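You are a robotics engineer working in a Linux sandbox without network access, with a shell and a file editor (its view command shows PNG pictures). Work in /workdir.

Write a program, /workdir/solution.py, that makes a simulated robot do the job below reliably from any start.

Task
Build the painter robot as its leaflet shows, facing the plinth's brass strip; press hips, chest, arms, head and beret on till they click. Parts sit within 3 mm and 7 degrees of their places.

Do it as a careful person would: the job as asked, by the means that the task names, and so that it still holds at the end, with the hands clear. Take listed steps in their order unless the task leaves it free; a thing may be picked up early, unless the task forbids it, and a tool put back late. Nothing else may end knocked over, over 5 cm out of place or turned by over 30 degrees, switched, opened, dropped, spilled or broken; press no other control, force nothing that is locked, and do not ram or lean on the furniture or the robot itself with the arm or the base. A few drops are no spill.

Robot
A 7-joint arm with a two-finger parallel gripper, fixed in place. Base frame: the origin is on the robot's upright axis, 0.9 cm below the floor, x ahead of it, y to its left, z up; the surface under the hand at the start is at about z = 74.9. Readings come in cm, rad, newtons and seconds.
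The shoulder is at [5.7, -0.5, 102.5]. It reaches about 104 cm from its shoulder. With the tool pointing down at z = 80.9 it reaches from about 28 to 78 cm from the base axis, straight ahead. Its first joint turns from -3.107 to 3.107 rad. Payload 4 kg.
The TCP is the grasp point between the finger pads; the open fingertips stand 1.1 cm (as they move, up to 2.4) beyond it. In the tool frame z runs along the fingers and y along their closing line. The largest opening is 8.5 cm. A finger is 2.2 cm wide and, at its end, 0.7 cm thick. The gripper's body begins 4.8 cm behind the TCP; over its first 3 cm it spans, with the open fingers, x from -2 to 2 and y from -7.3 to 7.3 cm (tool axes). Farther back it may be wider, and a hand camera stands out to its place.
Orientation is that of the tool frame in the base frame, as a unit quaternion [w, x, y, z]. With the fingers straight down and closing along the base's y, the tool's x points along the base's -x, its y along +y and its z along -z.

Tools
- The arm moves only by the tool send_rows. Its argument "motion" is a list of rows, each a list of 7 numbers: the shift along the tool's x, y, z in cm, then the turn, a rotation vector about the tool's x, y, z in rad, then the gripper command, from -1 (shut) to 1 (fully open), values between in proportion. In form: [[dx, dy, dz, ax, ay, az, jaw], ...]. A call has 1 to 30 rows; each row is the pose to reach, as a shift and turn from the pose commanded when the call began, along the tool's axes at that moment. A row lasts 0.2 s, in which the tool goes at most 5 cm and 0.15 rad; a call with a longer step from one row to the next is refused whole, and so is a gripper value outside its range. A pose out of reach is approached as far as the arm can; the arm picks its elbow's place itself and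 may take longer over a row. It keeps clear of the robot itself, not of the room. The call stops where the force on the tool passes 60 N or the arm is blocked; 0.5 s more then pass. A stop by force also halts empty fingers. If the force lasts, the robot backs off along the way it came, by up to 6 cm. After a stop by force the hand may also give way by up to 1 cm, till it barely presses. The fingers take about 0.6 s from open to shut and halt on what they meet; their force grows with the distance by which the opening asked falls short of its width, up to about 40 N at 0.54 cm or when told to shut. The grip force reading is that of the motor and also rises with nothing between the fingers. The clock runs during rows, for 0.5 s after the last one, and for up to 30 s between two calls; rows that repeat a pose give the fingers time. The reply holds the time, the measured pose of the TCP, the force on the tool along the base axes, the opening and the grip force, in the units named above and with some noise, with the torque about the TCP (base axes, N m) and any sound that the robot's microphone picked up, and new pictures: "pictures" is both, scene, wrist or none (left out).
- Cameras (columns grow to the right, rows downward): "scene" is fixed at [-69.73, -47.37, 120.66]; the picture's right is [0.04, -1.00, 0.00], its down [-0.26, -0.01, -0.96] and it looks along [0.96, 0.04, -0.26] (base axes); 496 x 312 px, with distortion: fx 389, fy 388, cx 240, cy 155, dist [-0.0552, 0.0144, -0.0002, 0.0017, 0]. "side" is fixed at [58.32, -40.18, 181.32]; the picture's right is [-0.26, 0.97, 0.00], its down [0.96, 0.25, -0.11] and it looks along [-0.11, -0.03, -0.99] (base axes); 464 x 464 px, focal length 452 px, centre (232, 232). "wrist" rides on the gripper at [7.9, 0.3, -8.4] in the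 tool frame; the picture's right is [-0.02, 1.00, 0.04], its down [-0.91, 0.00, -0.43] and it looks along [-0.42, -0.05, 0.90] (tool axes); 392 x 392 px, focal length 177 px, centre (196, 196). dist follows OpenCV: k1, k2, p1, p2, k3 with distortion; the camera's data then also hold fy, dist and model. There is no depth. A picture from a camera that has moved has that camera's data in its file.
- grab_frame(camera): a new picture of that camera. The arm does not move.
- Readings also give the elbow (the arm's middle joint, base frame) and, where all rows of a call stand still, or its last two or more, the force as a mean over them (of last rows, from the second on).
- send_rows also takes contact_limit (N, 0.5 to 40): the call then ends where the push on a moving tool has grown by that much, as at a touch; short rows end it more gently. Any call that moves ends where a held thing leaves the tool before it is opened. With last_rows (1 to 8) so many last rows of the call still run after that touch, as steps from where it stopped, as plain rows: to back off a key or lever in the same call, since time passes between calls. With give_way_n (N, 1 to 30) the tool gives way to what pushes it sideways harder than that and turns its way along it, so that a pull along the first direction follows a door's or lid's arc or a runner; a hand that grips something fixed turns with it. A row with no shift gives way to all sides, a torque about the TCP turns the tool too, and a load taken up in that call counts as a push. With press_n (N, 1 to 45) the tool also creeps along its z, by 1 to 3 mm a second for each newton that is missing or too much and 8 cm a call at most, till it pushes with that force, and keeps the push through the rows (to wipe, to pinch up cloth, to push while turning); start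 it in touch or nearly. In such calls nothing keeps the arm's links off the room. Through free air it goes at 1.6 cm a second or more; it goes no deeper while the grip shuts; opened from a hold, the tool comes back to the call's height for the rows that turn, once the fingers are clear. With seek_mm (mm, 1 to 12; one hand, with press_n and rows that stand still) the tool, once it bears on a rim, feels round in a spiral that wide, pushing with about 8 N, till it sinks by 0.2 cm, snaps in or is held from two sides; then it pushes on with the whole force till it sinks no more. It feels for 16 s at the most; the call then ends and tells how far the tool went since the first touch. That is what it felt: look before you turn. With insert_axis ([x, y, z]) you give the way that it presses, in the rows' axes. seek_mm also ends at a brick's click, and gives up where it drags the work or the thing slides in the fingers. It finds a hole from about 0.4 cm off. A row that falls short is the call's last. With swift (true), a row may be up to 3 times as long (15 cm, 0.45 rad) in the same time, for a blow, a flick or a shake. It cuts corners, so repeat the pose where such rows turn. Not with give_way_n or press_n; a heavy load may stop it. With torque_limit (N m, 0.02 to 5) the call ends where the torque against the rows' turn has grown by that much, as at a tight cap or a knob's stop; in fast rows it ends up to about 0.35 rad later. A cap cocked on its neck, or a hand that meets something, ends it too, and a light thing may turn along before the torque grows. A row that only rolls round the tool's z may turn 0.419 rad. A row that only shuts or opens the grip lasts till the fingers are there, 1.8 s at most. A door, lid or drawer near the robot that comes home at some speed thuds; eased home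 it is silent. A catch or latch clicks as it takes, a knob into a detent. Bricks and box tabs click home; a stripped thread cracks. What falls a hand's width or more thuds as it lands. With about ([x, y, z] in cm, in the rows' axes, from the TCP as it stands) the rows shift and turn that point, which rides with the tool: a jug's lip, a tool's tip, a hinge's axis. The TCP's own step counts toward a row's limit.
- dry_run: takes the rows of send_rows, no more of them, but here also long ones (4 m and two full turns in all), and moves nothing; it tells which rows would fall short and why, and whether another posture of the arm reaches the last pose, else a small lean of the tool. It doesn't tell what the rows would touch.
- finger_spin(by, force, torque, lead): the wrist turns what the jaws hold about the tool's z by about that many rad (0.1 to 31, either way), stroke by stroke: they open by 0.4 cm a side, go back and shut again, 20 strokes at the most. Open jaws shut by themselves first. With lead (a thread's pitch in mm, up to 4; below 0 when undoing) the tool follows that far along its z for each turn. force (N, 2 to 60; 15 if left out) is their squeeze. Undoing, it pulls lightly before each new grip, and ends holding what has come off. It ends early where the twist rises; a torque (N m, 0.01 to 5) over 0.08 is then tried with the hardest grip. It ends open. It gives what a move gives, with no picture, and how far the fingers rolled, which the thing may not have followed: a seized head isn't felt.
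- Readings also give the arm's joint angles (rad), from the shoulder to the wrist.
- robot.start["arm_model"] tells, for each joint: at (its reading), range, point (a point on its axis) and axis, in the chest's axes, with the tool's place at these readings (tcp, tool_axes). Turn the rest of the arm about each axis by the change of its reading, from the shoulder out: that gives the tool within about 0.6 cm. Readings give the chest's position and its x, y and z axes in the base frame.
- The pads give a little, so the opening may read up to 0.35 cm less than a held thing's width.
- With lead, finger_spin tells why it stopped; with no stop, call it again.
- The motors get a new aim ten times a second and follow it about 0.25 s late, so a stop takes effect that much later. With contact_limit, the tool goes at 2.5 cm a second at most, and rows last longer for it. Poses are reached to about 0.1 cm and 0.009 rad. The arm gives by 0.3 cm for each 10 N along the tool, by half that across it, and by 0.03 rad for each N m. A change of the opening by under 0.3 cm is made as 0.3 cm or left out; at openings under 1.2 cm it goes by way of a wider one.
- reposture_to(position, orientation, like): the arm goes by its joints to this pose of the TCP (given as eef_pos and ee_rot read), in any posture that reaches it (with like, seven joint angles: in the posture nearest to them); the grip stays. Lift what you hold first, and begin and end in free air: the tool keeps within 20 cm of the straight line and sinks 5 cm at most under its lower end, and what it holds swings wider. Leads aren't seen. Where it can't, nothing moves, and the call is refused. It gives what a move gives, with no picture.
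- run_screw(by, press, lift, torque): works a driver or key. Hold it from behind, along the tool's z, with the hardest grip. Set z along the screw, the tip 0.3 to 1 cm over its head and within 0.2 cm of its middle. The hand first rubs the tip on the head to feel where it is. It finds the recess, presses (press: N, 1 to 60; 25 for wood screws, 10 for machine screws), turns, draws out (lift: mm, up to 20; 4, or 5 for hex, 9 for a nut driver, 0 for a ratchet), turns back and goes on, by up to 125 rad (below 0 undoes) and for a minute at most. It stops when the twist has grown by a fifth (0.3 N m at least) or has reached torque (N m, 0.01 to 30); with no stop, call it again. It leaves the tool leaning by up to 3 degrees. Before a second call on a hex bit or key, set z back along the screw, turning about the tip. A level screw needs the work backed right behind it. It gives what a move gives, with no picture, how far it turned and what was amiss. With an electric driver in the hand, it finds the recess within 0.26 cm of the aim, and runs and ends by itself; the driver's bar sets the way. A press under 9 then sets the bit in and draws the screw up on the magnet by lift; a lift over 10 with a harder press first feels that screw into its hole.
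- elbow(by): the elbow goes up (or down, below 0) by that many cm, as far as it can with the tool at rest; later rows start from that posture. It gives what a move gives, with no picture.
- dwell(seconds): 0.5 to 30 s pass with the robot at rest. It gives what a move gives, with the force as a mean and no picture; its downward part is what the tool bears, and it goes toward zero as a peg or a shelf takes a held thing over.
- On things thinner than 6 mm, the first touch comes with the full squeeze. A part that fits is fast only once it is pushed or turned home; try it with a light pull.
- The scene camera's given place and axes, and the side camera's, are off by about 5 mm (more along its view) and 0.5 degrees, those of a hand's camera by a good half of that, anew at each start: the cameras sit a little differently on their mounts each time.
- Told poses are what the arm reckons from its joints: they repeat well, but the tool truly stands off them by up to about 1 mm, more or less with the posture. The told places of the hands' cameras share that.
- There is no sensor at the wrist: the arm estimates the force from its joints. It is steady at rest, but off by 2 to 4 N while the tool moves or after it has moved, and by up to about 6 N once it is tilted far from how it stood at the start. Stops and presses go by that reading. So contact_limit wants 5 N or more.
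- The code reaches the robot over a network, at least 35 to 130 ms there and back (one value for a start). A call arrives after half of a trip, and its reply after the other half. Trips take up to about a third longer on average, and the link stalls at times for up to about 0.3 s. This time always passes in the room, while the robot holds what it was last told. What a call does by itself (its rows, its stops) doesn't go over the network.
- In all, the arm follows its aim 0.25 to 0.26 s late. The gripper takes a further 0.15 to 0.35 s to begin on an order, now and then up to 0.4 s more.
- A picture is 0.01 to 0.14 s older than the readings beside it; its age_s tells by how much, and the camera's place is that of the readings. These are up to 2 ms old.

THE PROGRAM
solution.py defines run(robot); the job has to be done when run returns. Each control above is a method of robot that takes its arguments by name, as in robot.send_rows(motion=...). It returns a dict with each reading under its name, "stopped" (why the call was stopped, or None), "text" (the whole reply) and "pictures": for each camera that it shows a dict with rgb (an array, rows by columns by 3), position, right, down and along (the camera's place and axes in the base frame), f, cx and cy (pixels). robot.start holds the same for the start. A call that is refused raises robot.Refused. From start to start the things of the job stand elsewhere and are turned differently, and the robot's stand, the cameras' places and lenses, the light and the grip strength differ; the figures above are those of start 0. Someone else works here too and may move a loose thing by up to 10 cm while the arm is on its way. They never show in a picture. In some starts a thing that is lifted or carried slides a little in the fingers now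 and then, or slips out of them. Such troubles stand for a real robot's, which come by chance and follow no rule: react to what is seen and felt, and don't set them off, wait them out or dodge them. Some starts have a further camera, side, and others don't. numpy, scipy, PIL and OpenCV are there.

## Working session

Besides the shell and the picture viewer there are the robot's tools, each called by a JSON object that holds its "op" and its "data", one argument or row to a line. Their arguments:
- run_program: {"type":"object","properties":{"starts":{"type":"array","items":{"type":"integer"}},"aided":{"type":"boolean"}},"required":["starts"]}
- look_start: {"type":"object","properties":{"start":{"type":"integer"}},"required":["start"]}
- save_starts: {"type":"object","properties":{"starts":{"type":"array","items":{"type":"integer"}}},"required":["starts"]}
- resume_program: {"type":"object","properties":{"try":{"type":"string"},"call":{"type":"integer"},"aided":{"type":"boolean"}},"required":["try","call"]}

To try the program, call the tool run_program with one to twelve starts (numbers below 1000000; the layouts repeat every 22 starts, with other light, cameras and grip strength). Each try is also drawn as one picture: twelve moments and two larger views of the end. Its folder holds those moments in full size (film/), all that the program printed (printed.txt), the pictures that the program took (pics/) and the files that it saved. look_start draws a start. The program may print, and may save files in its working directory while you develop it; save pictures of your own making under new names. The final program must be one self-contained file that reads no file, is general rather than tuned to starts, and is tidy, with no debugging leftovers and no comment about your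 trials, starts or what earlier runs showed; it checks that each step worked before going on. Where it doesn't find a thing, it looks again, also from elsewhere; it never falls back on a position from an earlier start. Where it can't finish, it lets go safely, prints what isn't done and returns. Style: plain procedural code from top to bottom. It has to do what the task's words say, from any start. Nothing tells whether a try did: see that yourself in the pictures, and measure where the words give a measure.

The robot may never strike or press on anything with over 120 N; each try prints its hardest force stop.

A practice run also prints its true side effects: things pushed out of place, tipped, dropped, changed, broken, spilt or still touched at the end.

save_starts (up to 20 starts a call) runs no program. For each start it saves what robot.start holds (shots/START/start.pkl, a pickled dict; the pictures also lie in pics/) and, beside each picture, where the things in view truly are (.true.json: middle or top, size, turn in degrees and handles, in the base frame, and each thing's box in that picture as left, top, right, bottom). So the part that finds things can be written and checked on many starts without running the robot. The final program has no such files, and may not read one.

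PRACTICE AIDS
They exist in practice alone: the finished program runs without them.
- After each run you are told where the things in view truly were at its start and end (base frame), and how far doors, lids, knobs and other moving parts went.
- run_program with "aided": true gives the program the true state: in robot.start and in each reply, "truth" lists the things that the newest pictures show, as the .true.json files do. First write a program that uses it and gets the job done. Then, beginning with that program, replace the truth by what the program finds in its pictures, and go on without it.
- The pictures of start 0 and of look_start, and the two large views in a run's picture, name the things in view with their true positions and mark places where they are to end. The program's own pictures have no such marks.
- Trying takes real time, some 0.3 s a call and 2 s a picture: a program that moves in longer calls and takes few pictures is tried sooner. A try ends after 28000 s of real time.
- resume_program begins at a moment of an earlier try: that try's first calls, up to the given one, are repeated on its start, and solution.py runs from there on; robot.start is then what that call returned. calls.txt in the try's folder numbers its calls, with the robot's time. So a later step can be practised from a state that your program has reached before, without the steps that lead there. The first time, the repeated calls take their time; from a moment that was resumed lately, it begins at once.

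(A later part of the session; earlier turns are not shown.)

View /workdir/pics/sides.png

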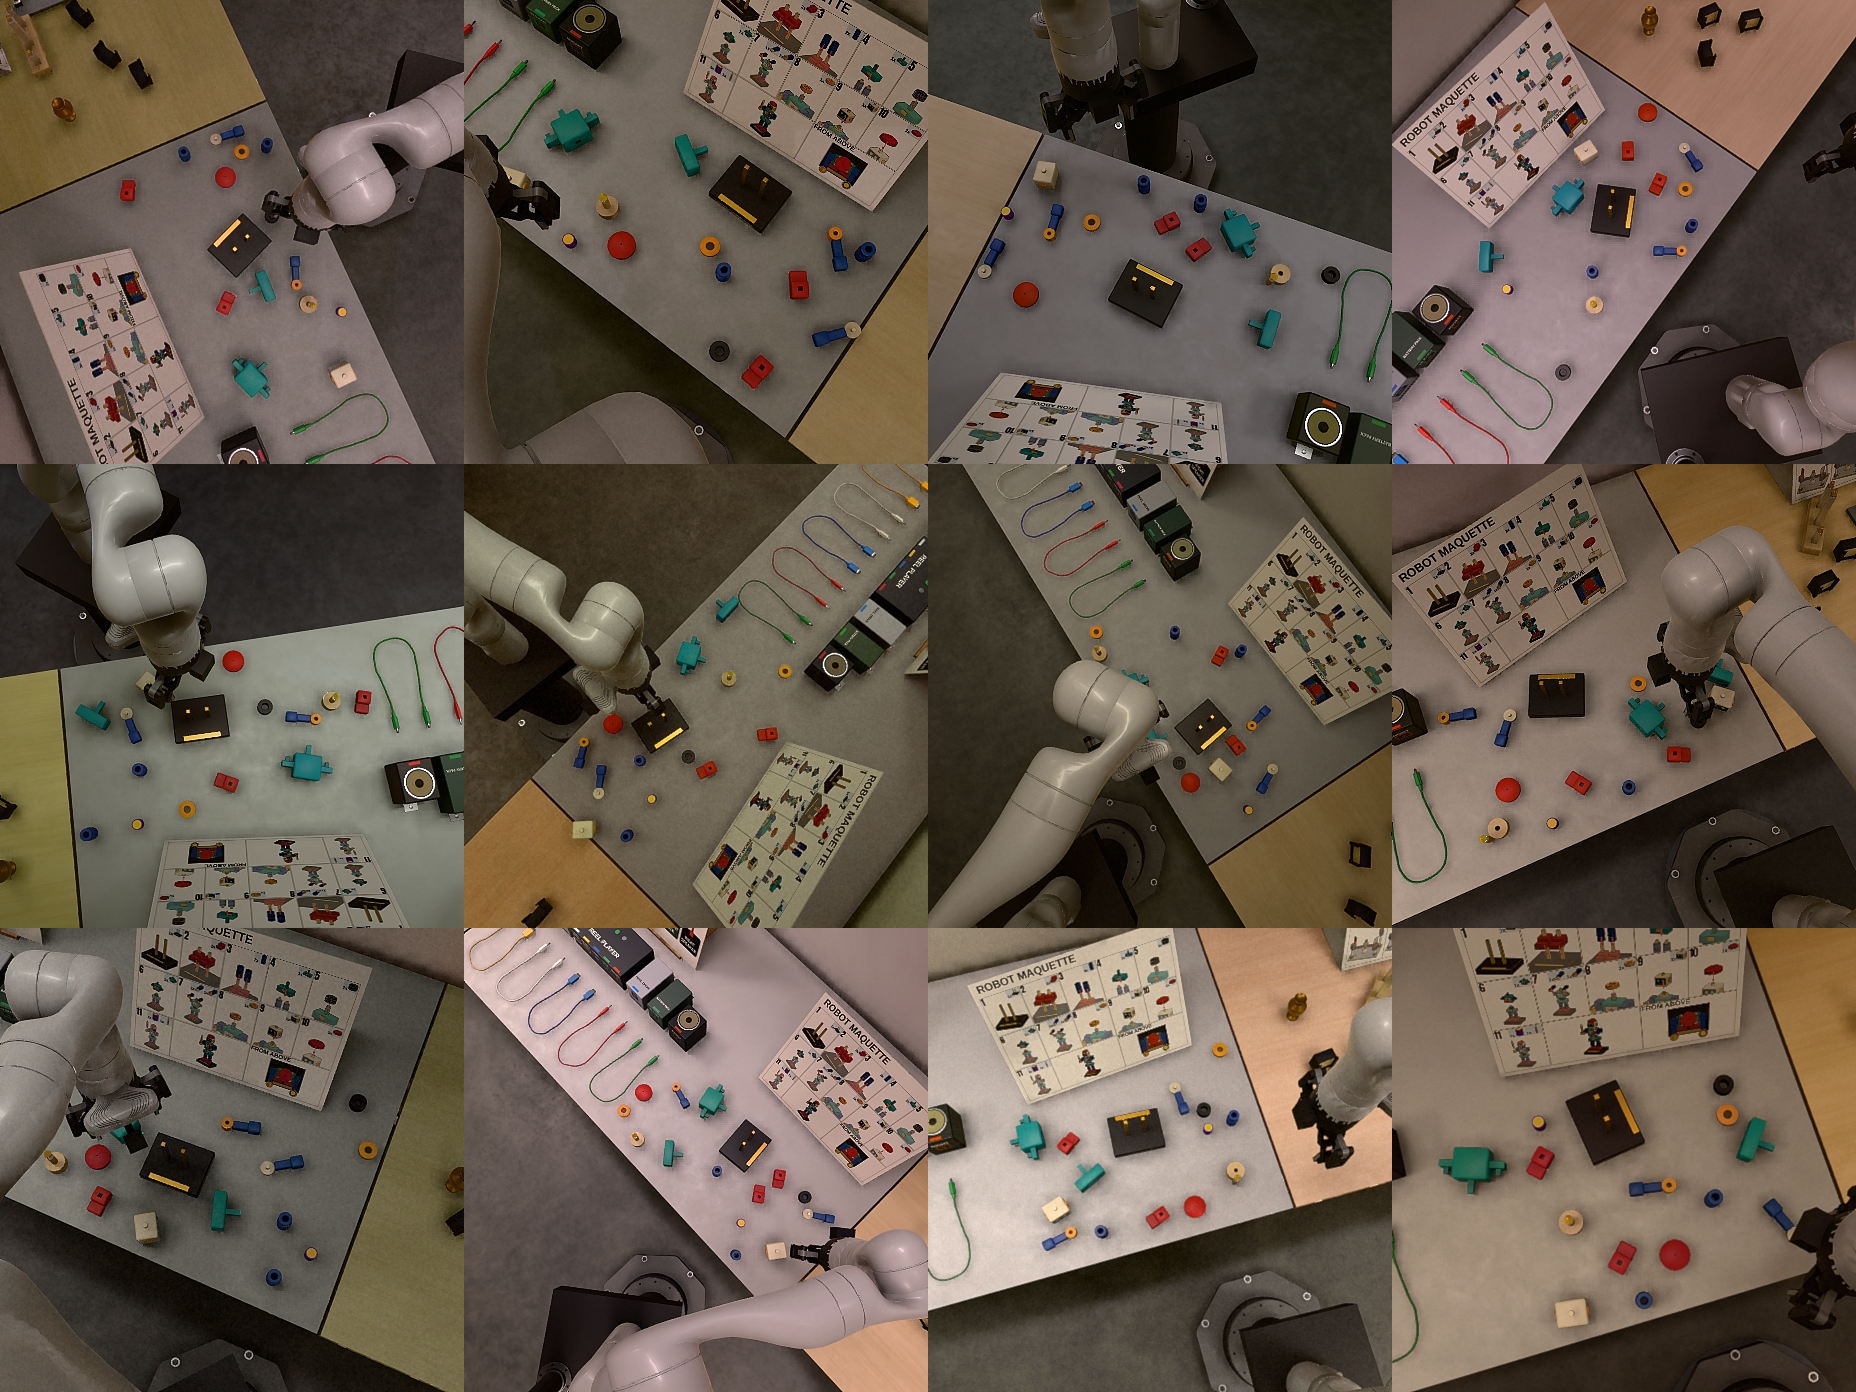

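View /workdir/pics/leaf1.png

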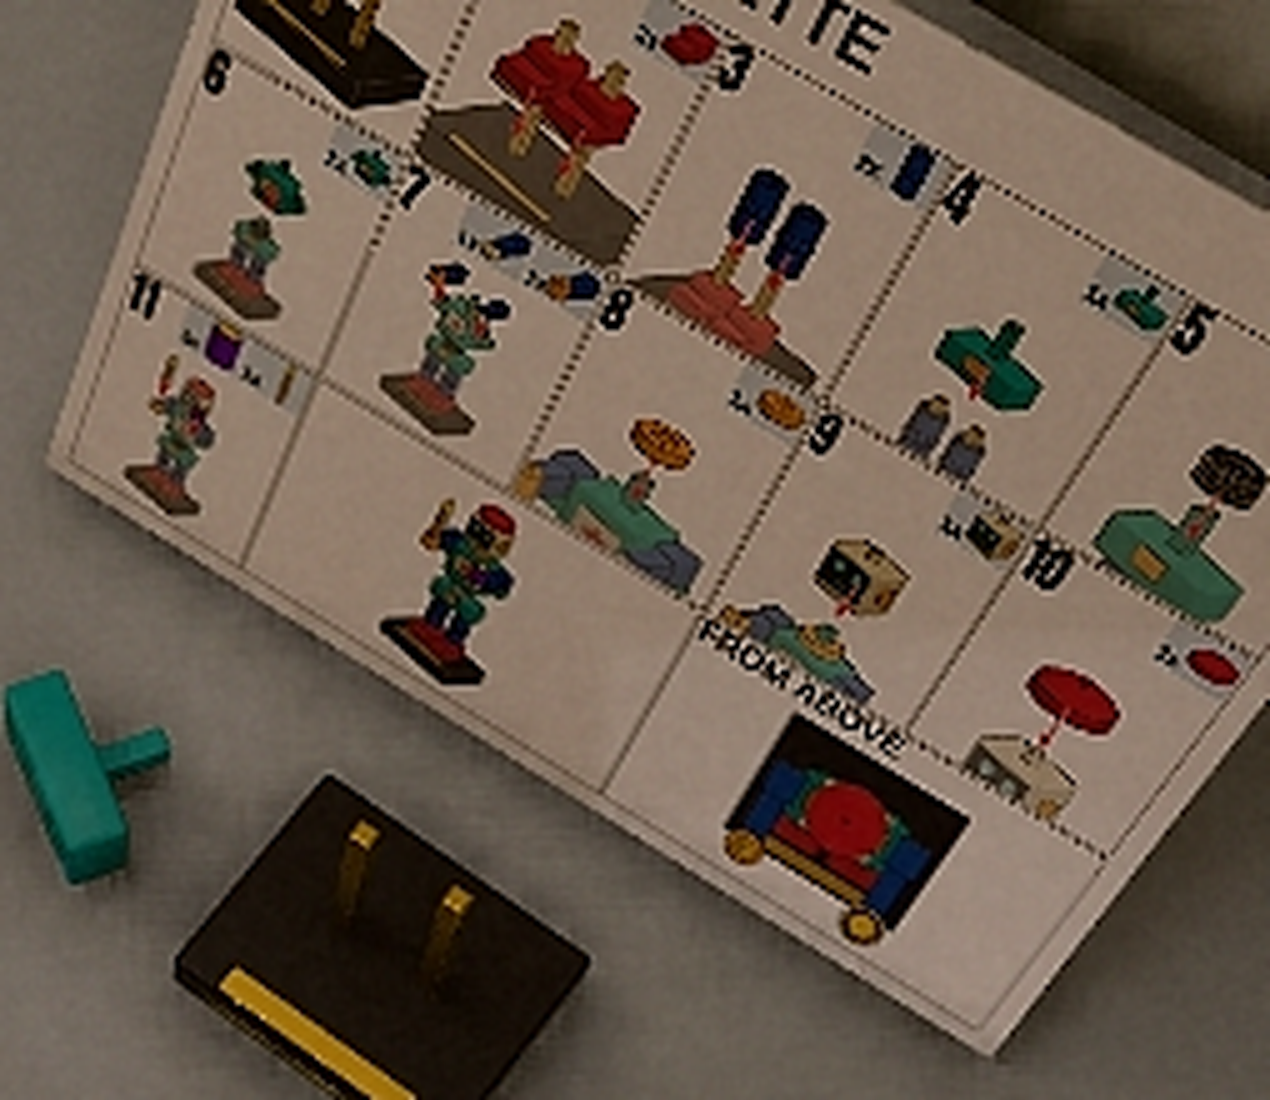

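```bash
cd /workdir; cat > lay2.py <<'E'
import pickle, json, numpy as np, glob, collections
S=collections.defaultdict(set)
keys=set()
for i in range(22):
    s=pickle.load(open(f'shots/{i}/start.pkl','rb'))
    T={}
    for f in glob.glob(f'shots/{i}/pics/*.true.json'):
        for t in json.load(open(f))['things']:
            T[(t['name'],tuple(t['centre']))]=t
            keys|=set(t)
    for t in T.values(): S[t['name']].add(tuple(t['size']))
    p=[t for t in T.values() if 'plinth' in t['name']][0]
    c=np.array(p['centre'])
    az=np.degrees(np.arctan2(c[1],c[0]-6))
    rs=sorted([(round(float(np.hypot(t['centre'][0]-6,t['centre'][1])),1),t['name'].replace('robot ','')) for t in T.values() if 'lamp' not in t['name'] and 'urn' not in t['name']])
    hc=[(t['name'][6:9],round(float(np.hypot(t['centre'][0]-6,t['centre'][1])))) for t in T.values() if 'hip' in t['name'] or 'chest' in t['name']]
    print(i,'tab',p['foot_top_z'][0],'plinth r %.0f rel yaw %.0f'%(np.hypot(c[0]-6,c[1]),(p['yaw']-az+180)%360-180),rs[0],rs[-2:],hc)
for k,v in S.items(): print(k,v)
print(keys)
E
python3 lay2.py; ls runs runs/*; python3 --version
```

```text
0 tab 74.9 plinth r 60 rel yaw 14 (45.0, 'leg') [(77.0, 'chest'), (79.1, 'boot')] [('hip', 62), ('che', 77)]
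1 tab 73.8 plinth r 59 rel yaw -105 (31.6, 'ribbed waist ring') [(64.0, 'hip block'), (68.9, 'chest')] [('hip', 64), ('che', 69)]
2 tab 74.6 plinth r 59 rel yaw -115 (35.9, 'leg') [(65.1, 'ribbed waist ring'), (68.5, 'hip block')] [('hip', 69), ('che', 49)]
3 tab 74.5 plinth r 52 rel yaw -43 (36.6, 'arm with a fist') [(67.9, 'head'), (72.2, 'beret')] [('hip', 66), ('che', 62)]
4 tab 73.3 plinth r 49 rel yaw 66 (37.5, 'head') [(71.1, 'chest'), (72.9, 'boot')] [('hip', 41), ('che', 71)]
5 tab 74.5 plinth r 47 rel yaw 62 (35.8, 'arm with a fist') [(72.9, 'boot'), (74.7, 'collar')] [('hip', 59), ('che', 50)]
6 tab 74.4 plinth r 55 rel yaw -9 (42.1, 'beret') [(73.2, 'boot'), (77.0, 'leg')] [('hip', 45), ('che', 56)]
7 tab 73.4 plinth r 65 rel yaw 45 (38.1, 'boot') [(69.1, 'arm with a flat hand'), (79.3, 'arm with a fist')] [('hip', 52), ('che', 48)]
8 tab 74.4 plinth r 49 rel yaw -115 (31.3, 'leg') [(70.3, 'ribbed waist ring'), (74.9, 'boot')] [('hip', 40), ('che', 60)]
9 tab 74.4 plinth r 61 rel yaw -9 (35.9, 'leg') [(67.8, 'arm with a fist'), (67.8, 'chest')] [('hip', 51), ('che', 68)]
10 tab 74.3 plinth r 65 rel yaw 68 (43.2, 'beret') [(76.9, 'collar'), (80.2, 'chest')] [('hip', 64), ('che', 80)]
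11 tab 73.6 plinth r 72 rel yaw -4 (44.4, 'leg') [(78.0, 'tiny paint pot'), (78.4, 'chest')] [('hip', 61), ('che', 78)]
12 tab 74.8 plinth r 61 rel yaw -100 (43.9, 'collar') [(74.7, 'tiny paint pot'), (79.6, 'beret')] [('hip', 73), ('che', 70)]
13 tab 73.6 plinth r 45 rel yaw 55 (29.6, 'leg') [(72.0, 'chest'), (72.1, 'tiny paintbrush')] [('hip', 66), ('che', 72)]
14 tab 73.8 plinth r 54 rel yaw -172 (30.1, 'leg') [(65.6, 'chest'), (68.7, 'boot')] [('hip', 61), ('che', 66)]
15 tab 73.3 plinth r 49 rel yaw 101 (34.9, 'head') [(72.4, 'boot'), (83.9, 'leg')] [('hip', 45), ('che', 53)]
16 tab 73.4 plinth r 69 rel yaw 40 (26.6, 'collar') [(64.0, 'tiny paintbrush'), (69.1, 'maquette plinth')] [('hip', 61), ('che', 51)]
17 tab 74.9 plinth r 43 rel yaw -150 (42.9, 'maquette plinth') [(71.9, 'collar'), (73.7, 'hip block')] [('hip', 74), ('che', 52)]
18 tab 73.9 plinth r 47 rel yaw -132 (31.3, 'leg') [(67.1, 'arm with a flat hand'), (74.9, 'hip block')] [('hip', 75), ('che', 37)]
19 tab 74.1 plinth r 68 rel yaw -104 (45.5, 'leg') [(78.5, 'head'), (82.5, 'collar')] [('hip', 71), ('che', 69)]
20 tab 73.8 plinth r 54 rel yaw -3 (31.1, 'leg') [(62.7, 'tiny paint pot'), (64.7, 'chest')] [('hip', 60), ('che', 65)]
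21 tab 74.7 plinth r 62 rel yaw -120 (38.7, 'arm with a flat hand') [(78.2, 'leg'), (88.2, 'chest')] [('hip', 67), ('che', 88)]
maquette plinth {(12.0, 9.5, 10.4)}
robot boot {(3.0, 4.9, 2.4)}
robot leg {(2.5, 2.4, 4.6)}
ribbed waist ring {(3.4, 3.2, 1.6)}
robot collar {(3.6, 3.4, 1.0)}
tiny paint pot {(2.2, 2.2, 2.4)}
tiny paintbrush {(1.4, 1.4, 7.6)}
robot hip block {(7.0, 3.6, 5.2)}
robot chest {(10.8, 4.2, 7.4)}
robot arm with a fist {(2.4, 7.7, 2.0)}
robot arm with a flat hand {(2.8, 8.4, 2.0)}
robot head {(5.4, 4.0, 4.8)}
robot beret {(5.0, 5.0, 2.2)}
brush stand {(4.0, 3.8, 2.0)}
bronze urn {(4.5, 4.5, 7.7)}
mini lamp {(5.2, 3.4, 4.4)}
{'foot_top_z', 'tilt', 'box', 'size', 'name', 'yaw', 'centre'}
runs:
002_start1

runs/002_start1:
pics
Python 3.13.15
```

```bash
cd /workdir; cat > lib0.py <<'E'
import numpy as np, pickle, time
from scipy.spatial.transform import Rotation as Rot
def quat2R(q): return Rot.from_quat([q[1],q[2],q[3],q[0]]).as_matrix()
def R2quat(R):
    q=Rot.from_matrix(R).as_quat(); return [float(q[3]),float(q[0]),float(q[1]),float(q[2])]
def rv(v): return Rot.from_rotvec(v).as_matrix()
def Rz(a): return rv([0,0,a])
def unit(v): v=np.array(v,float); return v/np.linalg.norm(v)
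def ray(c,u,v): return np.array(c['along'])+np.array(c['right'])*(u-c['cx'])/c['f']+np.array(c['down'])*(v-c['cy'])/c['f']
def onplane(c,u,v,z):
    d=ray(c,u,v); p=np.array(c['position']); return p+d*(z-p[2])/d[2]
DOWN=np.diag([-1.,1,-1])
def fk(s,q):
    m=s['arm_model']; R=np.eye(3); t=np.zeros(3); P=[];A=[]
    for i in range(7):
        a=np.array(m['axis'][i]); a=a/np.linalg.norm(a); p=np.array(m['point'][i])
        P.append(R@p+t);A.append(R@a)
        Ri=rv(a*(q[i]-m['at'][i])); t=t+R@(p-Ri@p); R=R@Ri
    c=np.array(s['chest position'])
    return R@np.array(m['tcp'])+t+c, R@np.array(m['tool_axes']).T, np.array(P)+c, np.array(A)
E
python3 -c "
from lib0 import *
s=pickle.load(open('shots/0/start.pkl','rb'))
c=s['pictures']['side']
print(onplane(c,131,249,74.9),onplane(c,198,428,74.9), onplane(c,19,271,98))
s1=pickle.load(open('shots/1/start.pkl','rb'))
print(fk(s,s1['joint angles'])[:2], s1['eef_pos'])
print(fk(s,[0]*7))
s=pickle.load(open('shots/8/start.pkl','rb'))
c=s['pictures']['side']
print(onplane(c,129,128,74.4),onplane(c,323,181,74.4), onplane(c,372,38,98))
print(s['pictures']['wrist'])
"

```

```text
[ 56.89508871 -65.17524718  74.9       ] [ 91.91146706 -39.22405485  74.9       ] [ 66.35078257 -78.48645136  98.        ]
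(array([ 46.11154178,   9.09079178, 106.87901847]), array([[-9.99999412e-01, -7.21865778e-04, -9.97451782e-04],
       [-7.22458599e-04,  9.99999548e-01,  7.94627573e-04],
       [ 9.96757717e-04,  7.95497724e-04, -9.99999392e-01]])) [46.09, 9.14, 106.91]
(array([6.00756659e+00, 1.34281809e-01, 2.06925018e+02]), array([[-1.00000016e+00, -8.87005748e-05,  1.21278102e-04],
       [ 8.85017404e-05, -1.00000012e+00,  9.71342627e-06],
       [ 1.21397237e-04,  9.57418300e-06,  1.00000020e+00]]), array([[ 6.00000000e+00,  0.00000000e+00,  8.96300000e+01],
       [ 6.00215126e+00, -5.41198090e-01,  1.02470000e+02],
       [ 6.00463140e+00, -1.17643020e+00,  1.23509805e+02],
       [ 6.00802288e+00, -5.37819673e-01,  1.44542835e+02],
       [ 6.01092103e+00,  9.78755256e-02,  1.65381232e+02],
       [ 6.00975064e+00,  1.15819263e-01,  1.75975012e+02],
       [ 6.00873990e+00,  1.38458655e-01,  1.92715011e+02]]), array([[ 0.00000000e+00,  0.00000000e+00,  1.00000000e+00],
       [-6.32981389e-05,  9.99999998e-01,  0.00000000e+00],
       [-1.19133094e-04,  3.05222528e-05, -9.99999992e-01],
       [ 8.75344940e-06,  1.00000000e+00,  2.90912239e-05],
       [-5.88352176e-05, -3.08888870e-05, -9.99999998e-01],
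       [ 7.90274976e-05,  9.99999997e-01,  4.28703603e-06],
       [-1.21278077e-04, -9.71342428e-06, -9.99999993e-01]]))
[ 77.73781056 -19.52849105  74.4       ] [ 49.45056284 -49.87342775  74.4       ] [ 61.46026402 -61.93528672  98.        ]
{'position': array([ 44.85, -13.81, 110.33]), 'right': array([-0.0776,  0.9965, -0.0333]), 'down': array([0.9082, 0.0845, 0.4099]), 'along': array([ 0.4113,  0.0015, -0.9115]), 'f': 183.9, 'cx': 196.0, 'cy': 196.0, 'age_s': 0.023, 'rgb': array([[[103, 114, 107],
        [103, 114, 108],
        [103, 113, 107],
        ...,
        [ 40,  41,  36],
        [ 38,  40,  34],
        [ 38,  40,  35]],

       [[103, 113, 107],
        [102, 112, 106],
        [103, 112, 106],
        ...,
        [ 41,  43,  37],
        [ 40,  42,  37],
        [ 39,  40,  36]],

       [[104, 114, 107],
        [101, 111, 105],
        [102, 112, 106],
        ...,
        [ 41,  43,  38],
        [ 42,  43,  39],
        [ 39,  41,  36]],

       ...,

       [[  8,   6,   1],
        [  8,   5,   1],
        [  8,   6,   1],
        ...,
        [ 79,  87,  76],
        [111, 120, 108],
        [ 74,  84,  74]],

       [[  8,   6,   1],
        [  8,   6,   1],
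        [  7,   5,   0],
        ...,
        [ 49,  56,  48],
        [120, 131, 119],
        [159, 174, 159]],

       [[  8,   6,   2],
        [  8,   7,   2],
        [  7,   5,   0],
        ...,
        [  4,  11,   4],
        [ 72,  84,  73],
        [158, 174, 159]]], shape=(392, 392, 3), dtype=uint8)}
```

```bash
cd /workdir; cat > solution.py <<'E'
import sys; sys.path.insert(0,'/workdir')
import numpy as np, pickle, time, os
from scipy.spatial.transform import Rotation as Rot
def quat2R(q): return Rot.from_quat([q[1],q[2],q[3],q[0]]).as_matrix()
def R2quat(R):
    q=Rot.from_matrix(R).as_quat(); return [float(q[3]),float(q[0]),float(q[1]),float(q[2])]
def rv(v): return Rot.from_rotvec(v).as_matrix()
def Rz(a): return rv([0,0,a])
def unit(v): v=np.array(v,float); return v/np.linalg.norm(v)
def run(robot):
    print(os.getcwd(), os.path.exists('/workdir/lib0.py'), [a for a in dir(robot) if not a.startswith('_')])
    s=robot.start
    print(s['truth'])
    shots=[]
    a=np.array([77.7,-19.5,74.4]); b=np.array([49.5,-49.9,74.4])
    ex=unit(b-a); back=np.array([ex[1],-ex[0],0])*-1
    if back@[1,-1,0]<0: back=-back
    up=unit(back*0.57+np.array([0,0,0.82])); n=np.cross(ex,up)
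    if n[2]<0:n=-n
    def look(target,d,dirn,upv):
        al=unit(dirn); dn=-unit(upv-al*(upv@al))
        z=0.9*al-0.43*dn; x=-0.43*al-0.9*dn; z=unit(z); x=unit(x); R=np.c_[x,np.cross(z,x),z]
        p=target-al*d-R@np.array([7.9,0,-8.4])
        t=time.time()
        try: r=robot.reposture_to(position=[float(v) for v in p],orientation=R2quat(R))
        except robot.Refused as e: print('refused',e,p); return
        print(r['text'],time.time()-t); t=time.time()
        r=robot.grab_frame(camera='wrist'); print(r['text'],time.time()-t); shots.append(r)
    look(a+ex*21+up*14,28,-n,up)
    for v in (20,9):
        for u in (8,21,33):
            look(a+ex*u+up*(v-3),15,-n,up)
    pickle.dump(shots,open('shots.pkl','wb'))
E
```

```text
(no output)
```

{"op": "run_program", "data": {
  "starts": [8],
  "aided": true
}}

```text
start 8: the program ran to its end; ended at 20 s after 14 calls; force stops 0; side effects: none; picture: runs/004_start8/film.png
truly, at the start (base frame, cm): maquette plinth middle [51.8, -18.6, 79.6], turned -137.0 degrees; robot boot middle [79.8, -12.7, 75.6], turned -61.0 degrees; robot leg middle [32.8, -31.7, 76.7], turned -39.0 degrees; robot boot middle [51.8, -2.3, 75.6], turned -141.0 degrees; robot leg middle [24.5, -25.2, 76.7], turned -102.0 degrees; ribbed waist ring middle [47.9, -56.5, 75.2], turned -71.0 degrees; robot collar middle [38.3, -53.2, 74.9], turned -1.0 degrees; tiny paint pot middle [25.4, -33.4, 75.6], turned 139.0 degrees; tiny paintbrush middle [62.6, 2.3, 78.6], turned 135.0 degrees; robot hip block middle [39.2, -23.0, 76.2], turned -32.0 degrees; robot chest middle [64.7, -13.1, 76.5], turned 22.0 degrees; robot arm with a fist middle [53.7, -33.2, 75.4], turned 144.0 degrees; robot arm with a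 flat hand middle [43.0, -36.7, 75.4], turned 164.0 degrees; robot head middle [42.8, -8.5, 76.8], turned -17.0 degrees; robot beret middle [60.3, -5.4, 75.5], turned 55.0 degrees; brush stand middle [62.6, 2.3, 75.4], turned 28.0 degrees
truly, at the end (base frame, cm): maquette plinth middle [54.5, -14.9, 79.6], turned -138.0 degrees; robot boot middle [79.8, -12.7, 75.6], turned -61.0 degrees; robot leg middle [32.8, -31.7, 76.7], turned -39.0 degrees; robot boot middle [51.8, -2.3, 75.6], turned -141.0 degrees; robot leg middle [24.5, -25.2, 76.7], turned -102.0 degrees; ribbed waist ring middle [47.9, -56.5, 75.2], turned -71.0 degrees; robot collar middle [38.3, -53.2, 74.9], turned -1.0 degrees; tiny paint pot middle [25.4, -33.4, 75.6], turned 139.0 degrees; tiny paintbrush middle [62.6, 2.3, 78.6], turned 135.0 degrees; robot hip block middle [39.2, -23.0, 76.2], turned -32.0 degrees; robot chest middle [67.1, -11.4, 76.5], turned 6.0 degrees; robot arm with a fist middle [53.7, -33.2, 75.4], turned 144.0 degrees; robot arm with a flat hand middle [42.9, -36.8, 75.4], turned 165.0 degrees; robot head middle [42.8, -8.5, 76.8], turned -17.0 degrees; robot beret middle [60.3, -5.4, 75.5], turned 55.0 degrees; leaflet middle [71.6, -41.8, 87.7], turned -137.0 degrees
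0.0], [0.0, 0.0, 1.0]] 1.0443229675292969
taken 0.2669663429260254
time: 12.6
eef_pos: [66.64, -37.92, 87.79]
ee_rot: [0.235, 0.71, -0.278, 0.602]
force: [1.6, -0.7, 2.2]
ft_torque: [0.1, 0.36, -0.09]
finger_gap: 8.51
gripper_force: 0.1
joint angles: [-0.141, 1.079, 0.408, 1.934, -0.346, -1.124, -0.284]
elbow: [42.81, -5.8, 122.1]
chest position: [-0.0, -0.0, 102.45]
chest axes: [[1.0, -0.0001, 0.0], [0.0001, 1.0, 0.0], [0.0, 0.0, 1.0]] 0.8248693943023682
taken 0.24836230278015137
time: 14.3
eef_pos: [58.45, -46.68, 87.73]
ee_rot: [0.237, 0.71, -0.278, 0.602]
force: [0.9, -0.4, 0.9]
ft_torque: [-0.14, 0.23, -0.22]
finger_gap: 8.51
gripper_force: 0.1
joint angles: [-0.443, 1.066, 0.377, 2.005, -0.058, -1.276, -0.325]
elbow: [39.09, -16.39, 122.61]
chest position: [-0.0, -0.0, 102.45]
chest axes: [[1.0, -0.0001, 0.0], [0.0001, 1.0, 0.0], [0.0, 0.0, 1.0]] 0.7579941749572754
taken 0.3434722423553467
time: 16.6
eef_pos: [68.46, -34.74, 85.34]
ee_rot: [0.245, 0.688, -0.273, 0.625]
force: [1.6, 0.8, 1.1]
ft_torque: [-0.12, 0.26, -0.42]
finger_gap: 8.51
gripper_force: 0.1
joint angles: [-0.148, 1.166, 0.26, 1.874, -0.482, -1.26, -0.164]
elbow: [44.18, -6.31, 118.9]
the wrist leant on something, up to 271 N
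chest position: [-0.0, -0.0, 102.45]
chest axes: [[1.0, 0.0002, 0.0], [-0.0002, 1.0, 0.0], [0.0, 0.0, 1.0]]
hardest press of base, trunk or arm so far: 46 N
stops so far: 1
stopped: the arm was blocked (hand on something outside); the commanded pose is now the measured one 1.1299490928649902
taken 0.2626199722290039
time: 17.9
eef_pos: [62.02, -33.63, 78.67]
ee_rot: [0.236, 0.708, -0.278, 0.604]
force: [1.2, 0.3, 2.1]
ft_torque: [0.11, 0.38, -0.11]
finger_gap: 8.51
gripper_force: 0.1
joint angles: [-0.175, 1.292, 0.246, 2.009, -0.445, -1.436, -0.283]
elbow: [45.82, -7.6, 113.99]
chest position: [-0.0, -0.0, 102.45]
chest axes: [[1.0, 0.0, 0.0], [0.0, 1.0, 0.0], [0.0, 0.0, 1.0]]
hardest press of base, trunk or arm so far: 46 N
stops so far: 1 0.6278538703918457
taken 0.22661662101745605
time: 19.6
eef_pos: [53.79, -42.4, 78.74]
ee_rot: [0.235, 0.71, -0.278, 0.603]
force: [1.5, 0.6, 1.1]
ft_torque: [-0.24, 0.32, -0.3]
finger_gap: 8.51
gripper_force: 0.1
joint angles: [-0.339, 1.353, 0.457, 2.094, -0.195, -1.571, -0.499]
elbow: [44.59, -14.21, 111.29]
chest position: [-0.0, -0.0, 102.45]
chest axes: [[1.0, -0.0001, 0.0], [0.0001, 1.0, 0.0], [0.0, 0.0, 1.0]]
hardest press of base, trunk or arm so far: 46 N
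stops so far: 1 0.8483903408050537
taken 0.3446159362792969
```

```bash
cd /workdir; ls -R runs/004_start8 | head -60; head -c 1500 runs/004_start8/printed.txt; cat runs/004_start8/calls.txt; cat > mont.py <<'E'
import sys, glob
from PIL import Image
import numpy as np
def mont(ims,cols,scale=1,gain=1.0):
    ims=[Image.fromarray(np.clip(np.array(i,float)*gain,0,255).astype('uint8')) for i in ims]
    w=max(i.size[0] for i in ims);h=max(i.size[1] for i in ims); w=int(w*scale);h=int(h*scale)
    W=Image.new('RGB',(w*cols,h*((len(ims)+cols-1)//cols)))
    for k,i in enumerate(ims): W.paste(i.resize((int(i.size[0]*scale),int(i.size[1]*scale)),Image.LANCZOS),(w*(k%cols),h*(k//cols)))
    return W
if __name__=='__main__':
    out,cols,scale,gain=sys.argv[1:5]
    mont([Image.open(f).convert('RGB') for f in sys.argv[5:]],int(cols),float(scale),float(gain)).save(out)
E
python3 mont.py pics/m.png 2 2.4 1.3 $(ls runs/004_start8/pics/*wrist*.png | sed -n '2,5p');python3 mont.py pics/m2.png 2 2.4 1.3 $(ls runs/004_start8/pics/*wrist*.png | sed -n '6,9p')
```

```text
runs/004_start8:
calls.txt
film
film.png
pics
printed.txt
shots.pkl
solution.py

runs/004_start8/film:
00_0s.png
01_0s.png
02_8s.png
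03_8s.png
04_8s.png
05_14s.png
06_14s.png
07_20s.png
08_20s.png
09_20s.png
10_20s.png
11_20s.png

runs/004_start8/pics:
000_scene.json
000_scene.png
000_side.json
000_side.png
000_wrist.json
000_wrist.png
003_wrist.json
003_wrist.png
005_wrist.json
005_wrist.png
007_wrist.json
007_wrist.png
010_wrist.json
010_wrist.png
012_wrist.json
012_wrist.png
014_wrist.json
014_wrist.png
017_wrist.json
017_wrist.png
/workdir/runs/004_start8 True ['Refused', 'start']
[{'name': 'maquette plinth', 'centre': [51.8, -18.6, 79.6], 'size': [12.0, 9.5, 10.4], 'yaw': -137.0, 'tilt': 0, 'foot_top_z': [74.4, 84.9]}, {'name': 'robot boot', 'centre': [79.8, -12.7, 75.6], 'size': [3.0, 4.9, 2.4], 'yaw': -61.0, 'tilt': 0, 'foot_top_z': [74.4, 76.8]}, {'name': 'robot leg', 'centre': [32.8, -31.7, 76.7], 'size': [2.5, 2.4, 4.6], 'yaw': -39.0, 'tilt': 0, 'foot_top_z': [74.4, 79.0]}, {'name': 'robot boot', 'centre': [51.8, -2.3, 75.6], 'size': [3.0, 4.9, 2.4], 'yaw': -141.0, 'tilt': 0, 'foot_top_z': [74.4, 76.8]}, {'name': 'robot leg', 'centre': [24.5, -25.2, 76.7], 'size': [2.5, 2.4, 4.6], 'yaw': -102.0, 'tilt': 0, 'foot_top_z': [74.4, 79.0]}, {'name': 'ribbed waist ring', 'centre': [47.9, -56.5, 75.2], 'size': [3.4, 3.2, 1.6], 'yaw': -71.0, 'tilt': 0, 'foot_top_z': [74.4, 76.0]}, {'name': 'robot collar', 'centre': [38.3, -53.2, 74.9], 'size': [3.6, 3.4, 1.0], 'yaw': -1.0, 'tilt': 0, 'foot_top_z': [74.4, 75.4]}, {'name': 'tiny paint pot', 'centre': [25.4, -33.4, 75.6], 'size': [2.2, 2.2, 2.4], 'yaw': 139.0, 'tilt': 0, 'foot_top_z': [74.4, 76.8]}, {'name': 'tiny paintbrush', 'centre': [62.6, 2.3, 78.6], 'size': [1.4, 1.4, 7.6], 'yaw': 135.0, 'tilt': 0, 'foot_top_z': [74.8, 82.4]}, {'name': 'robot hip block', 'centre': [39.2, -23.0, 76.2], 'size': [7.0, 3.6, 5.2], 'yaw': -32.0, 'tilt': 90, 'foot_top_z':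 [74.4, 78.0]}, {'name': 'robot chest', 'centre': [64.7, -13.1, 76.5], 'size': [10.8, 4.2, 7.4], 'yaw': 221 8.4 s reposture_to
2 8.5 s grab_frame
3 10.8 s reposture_to
4 10.9 s grab_frame
5 12.6 s reposture_to
6 12.7 s grab_frame
7 14.3 s reposture_to
8 14.4 s grab_frame
9 16.6 s reposture_to
10 16.6 s grab_frame
11 17.9 s reposture_to
12 18.0 s grab_frame
13 19.6 s reposture_to
14 19.7 s grab_frame
```

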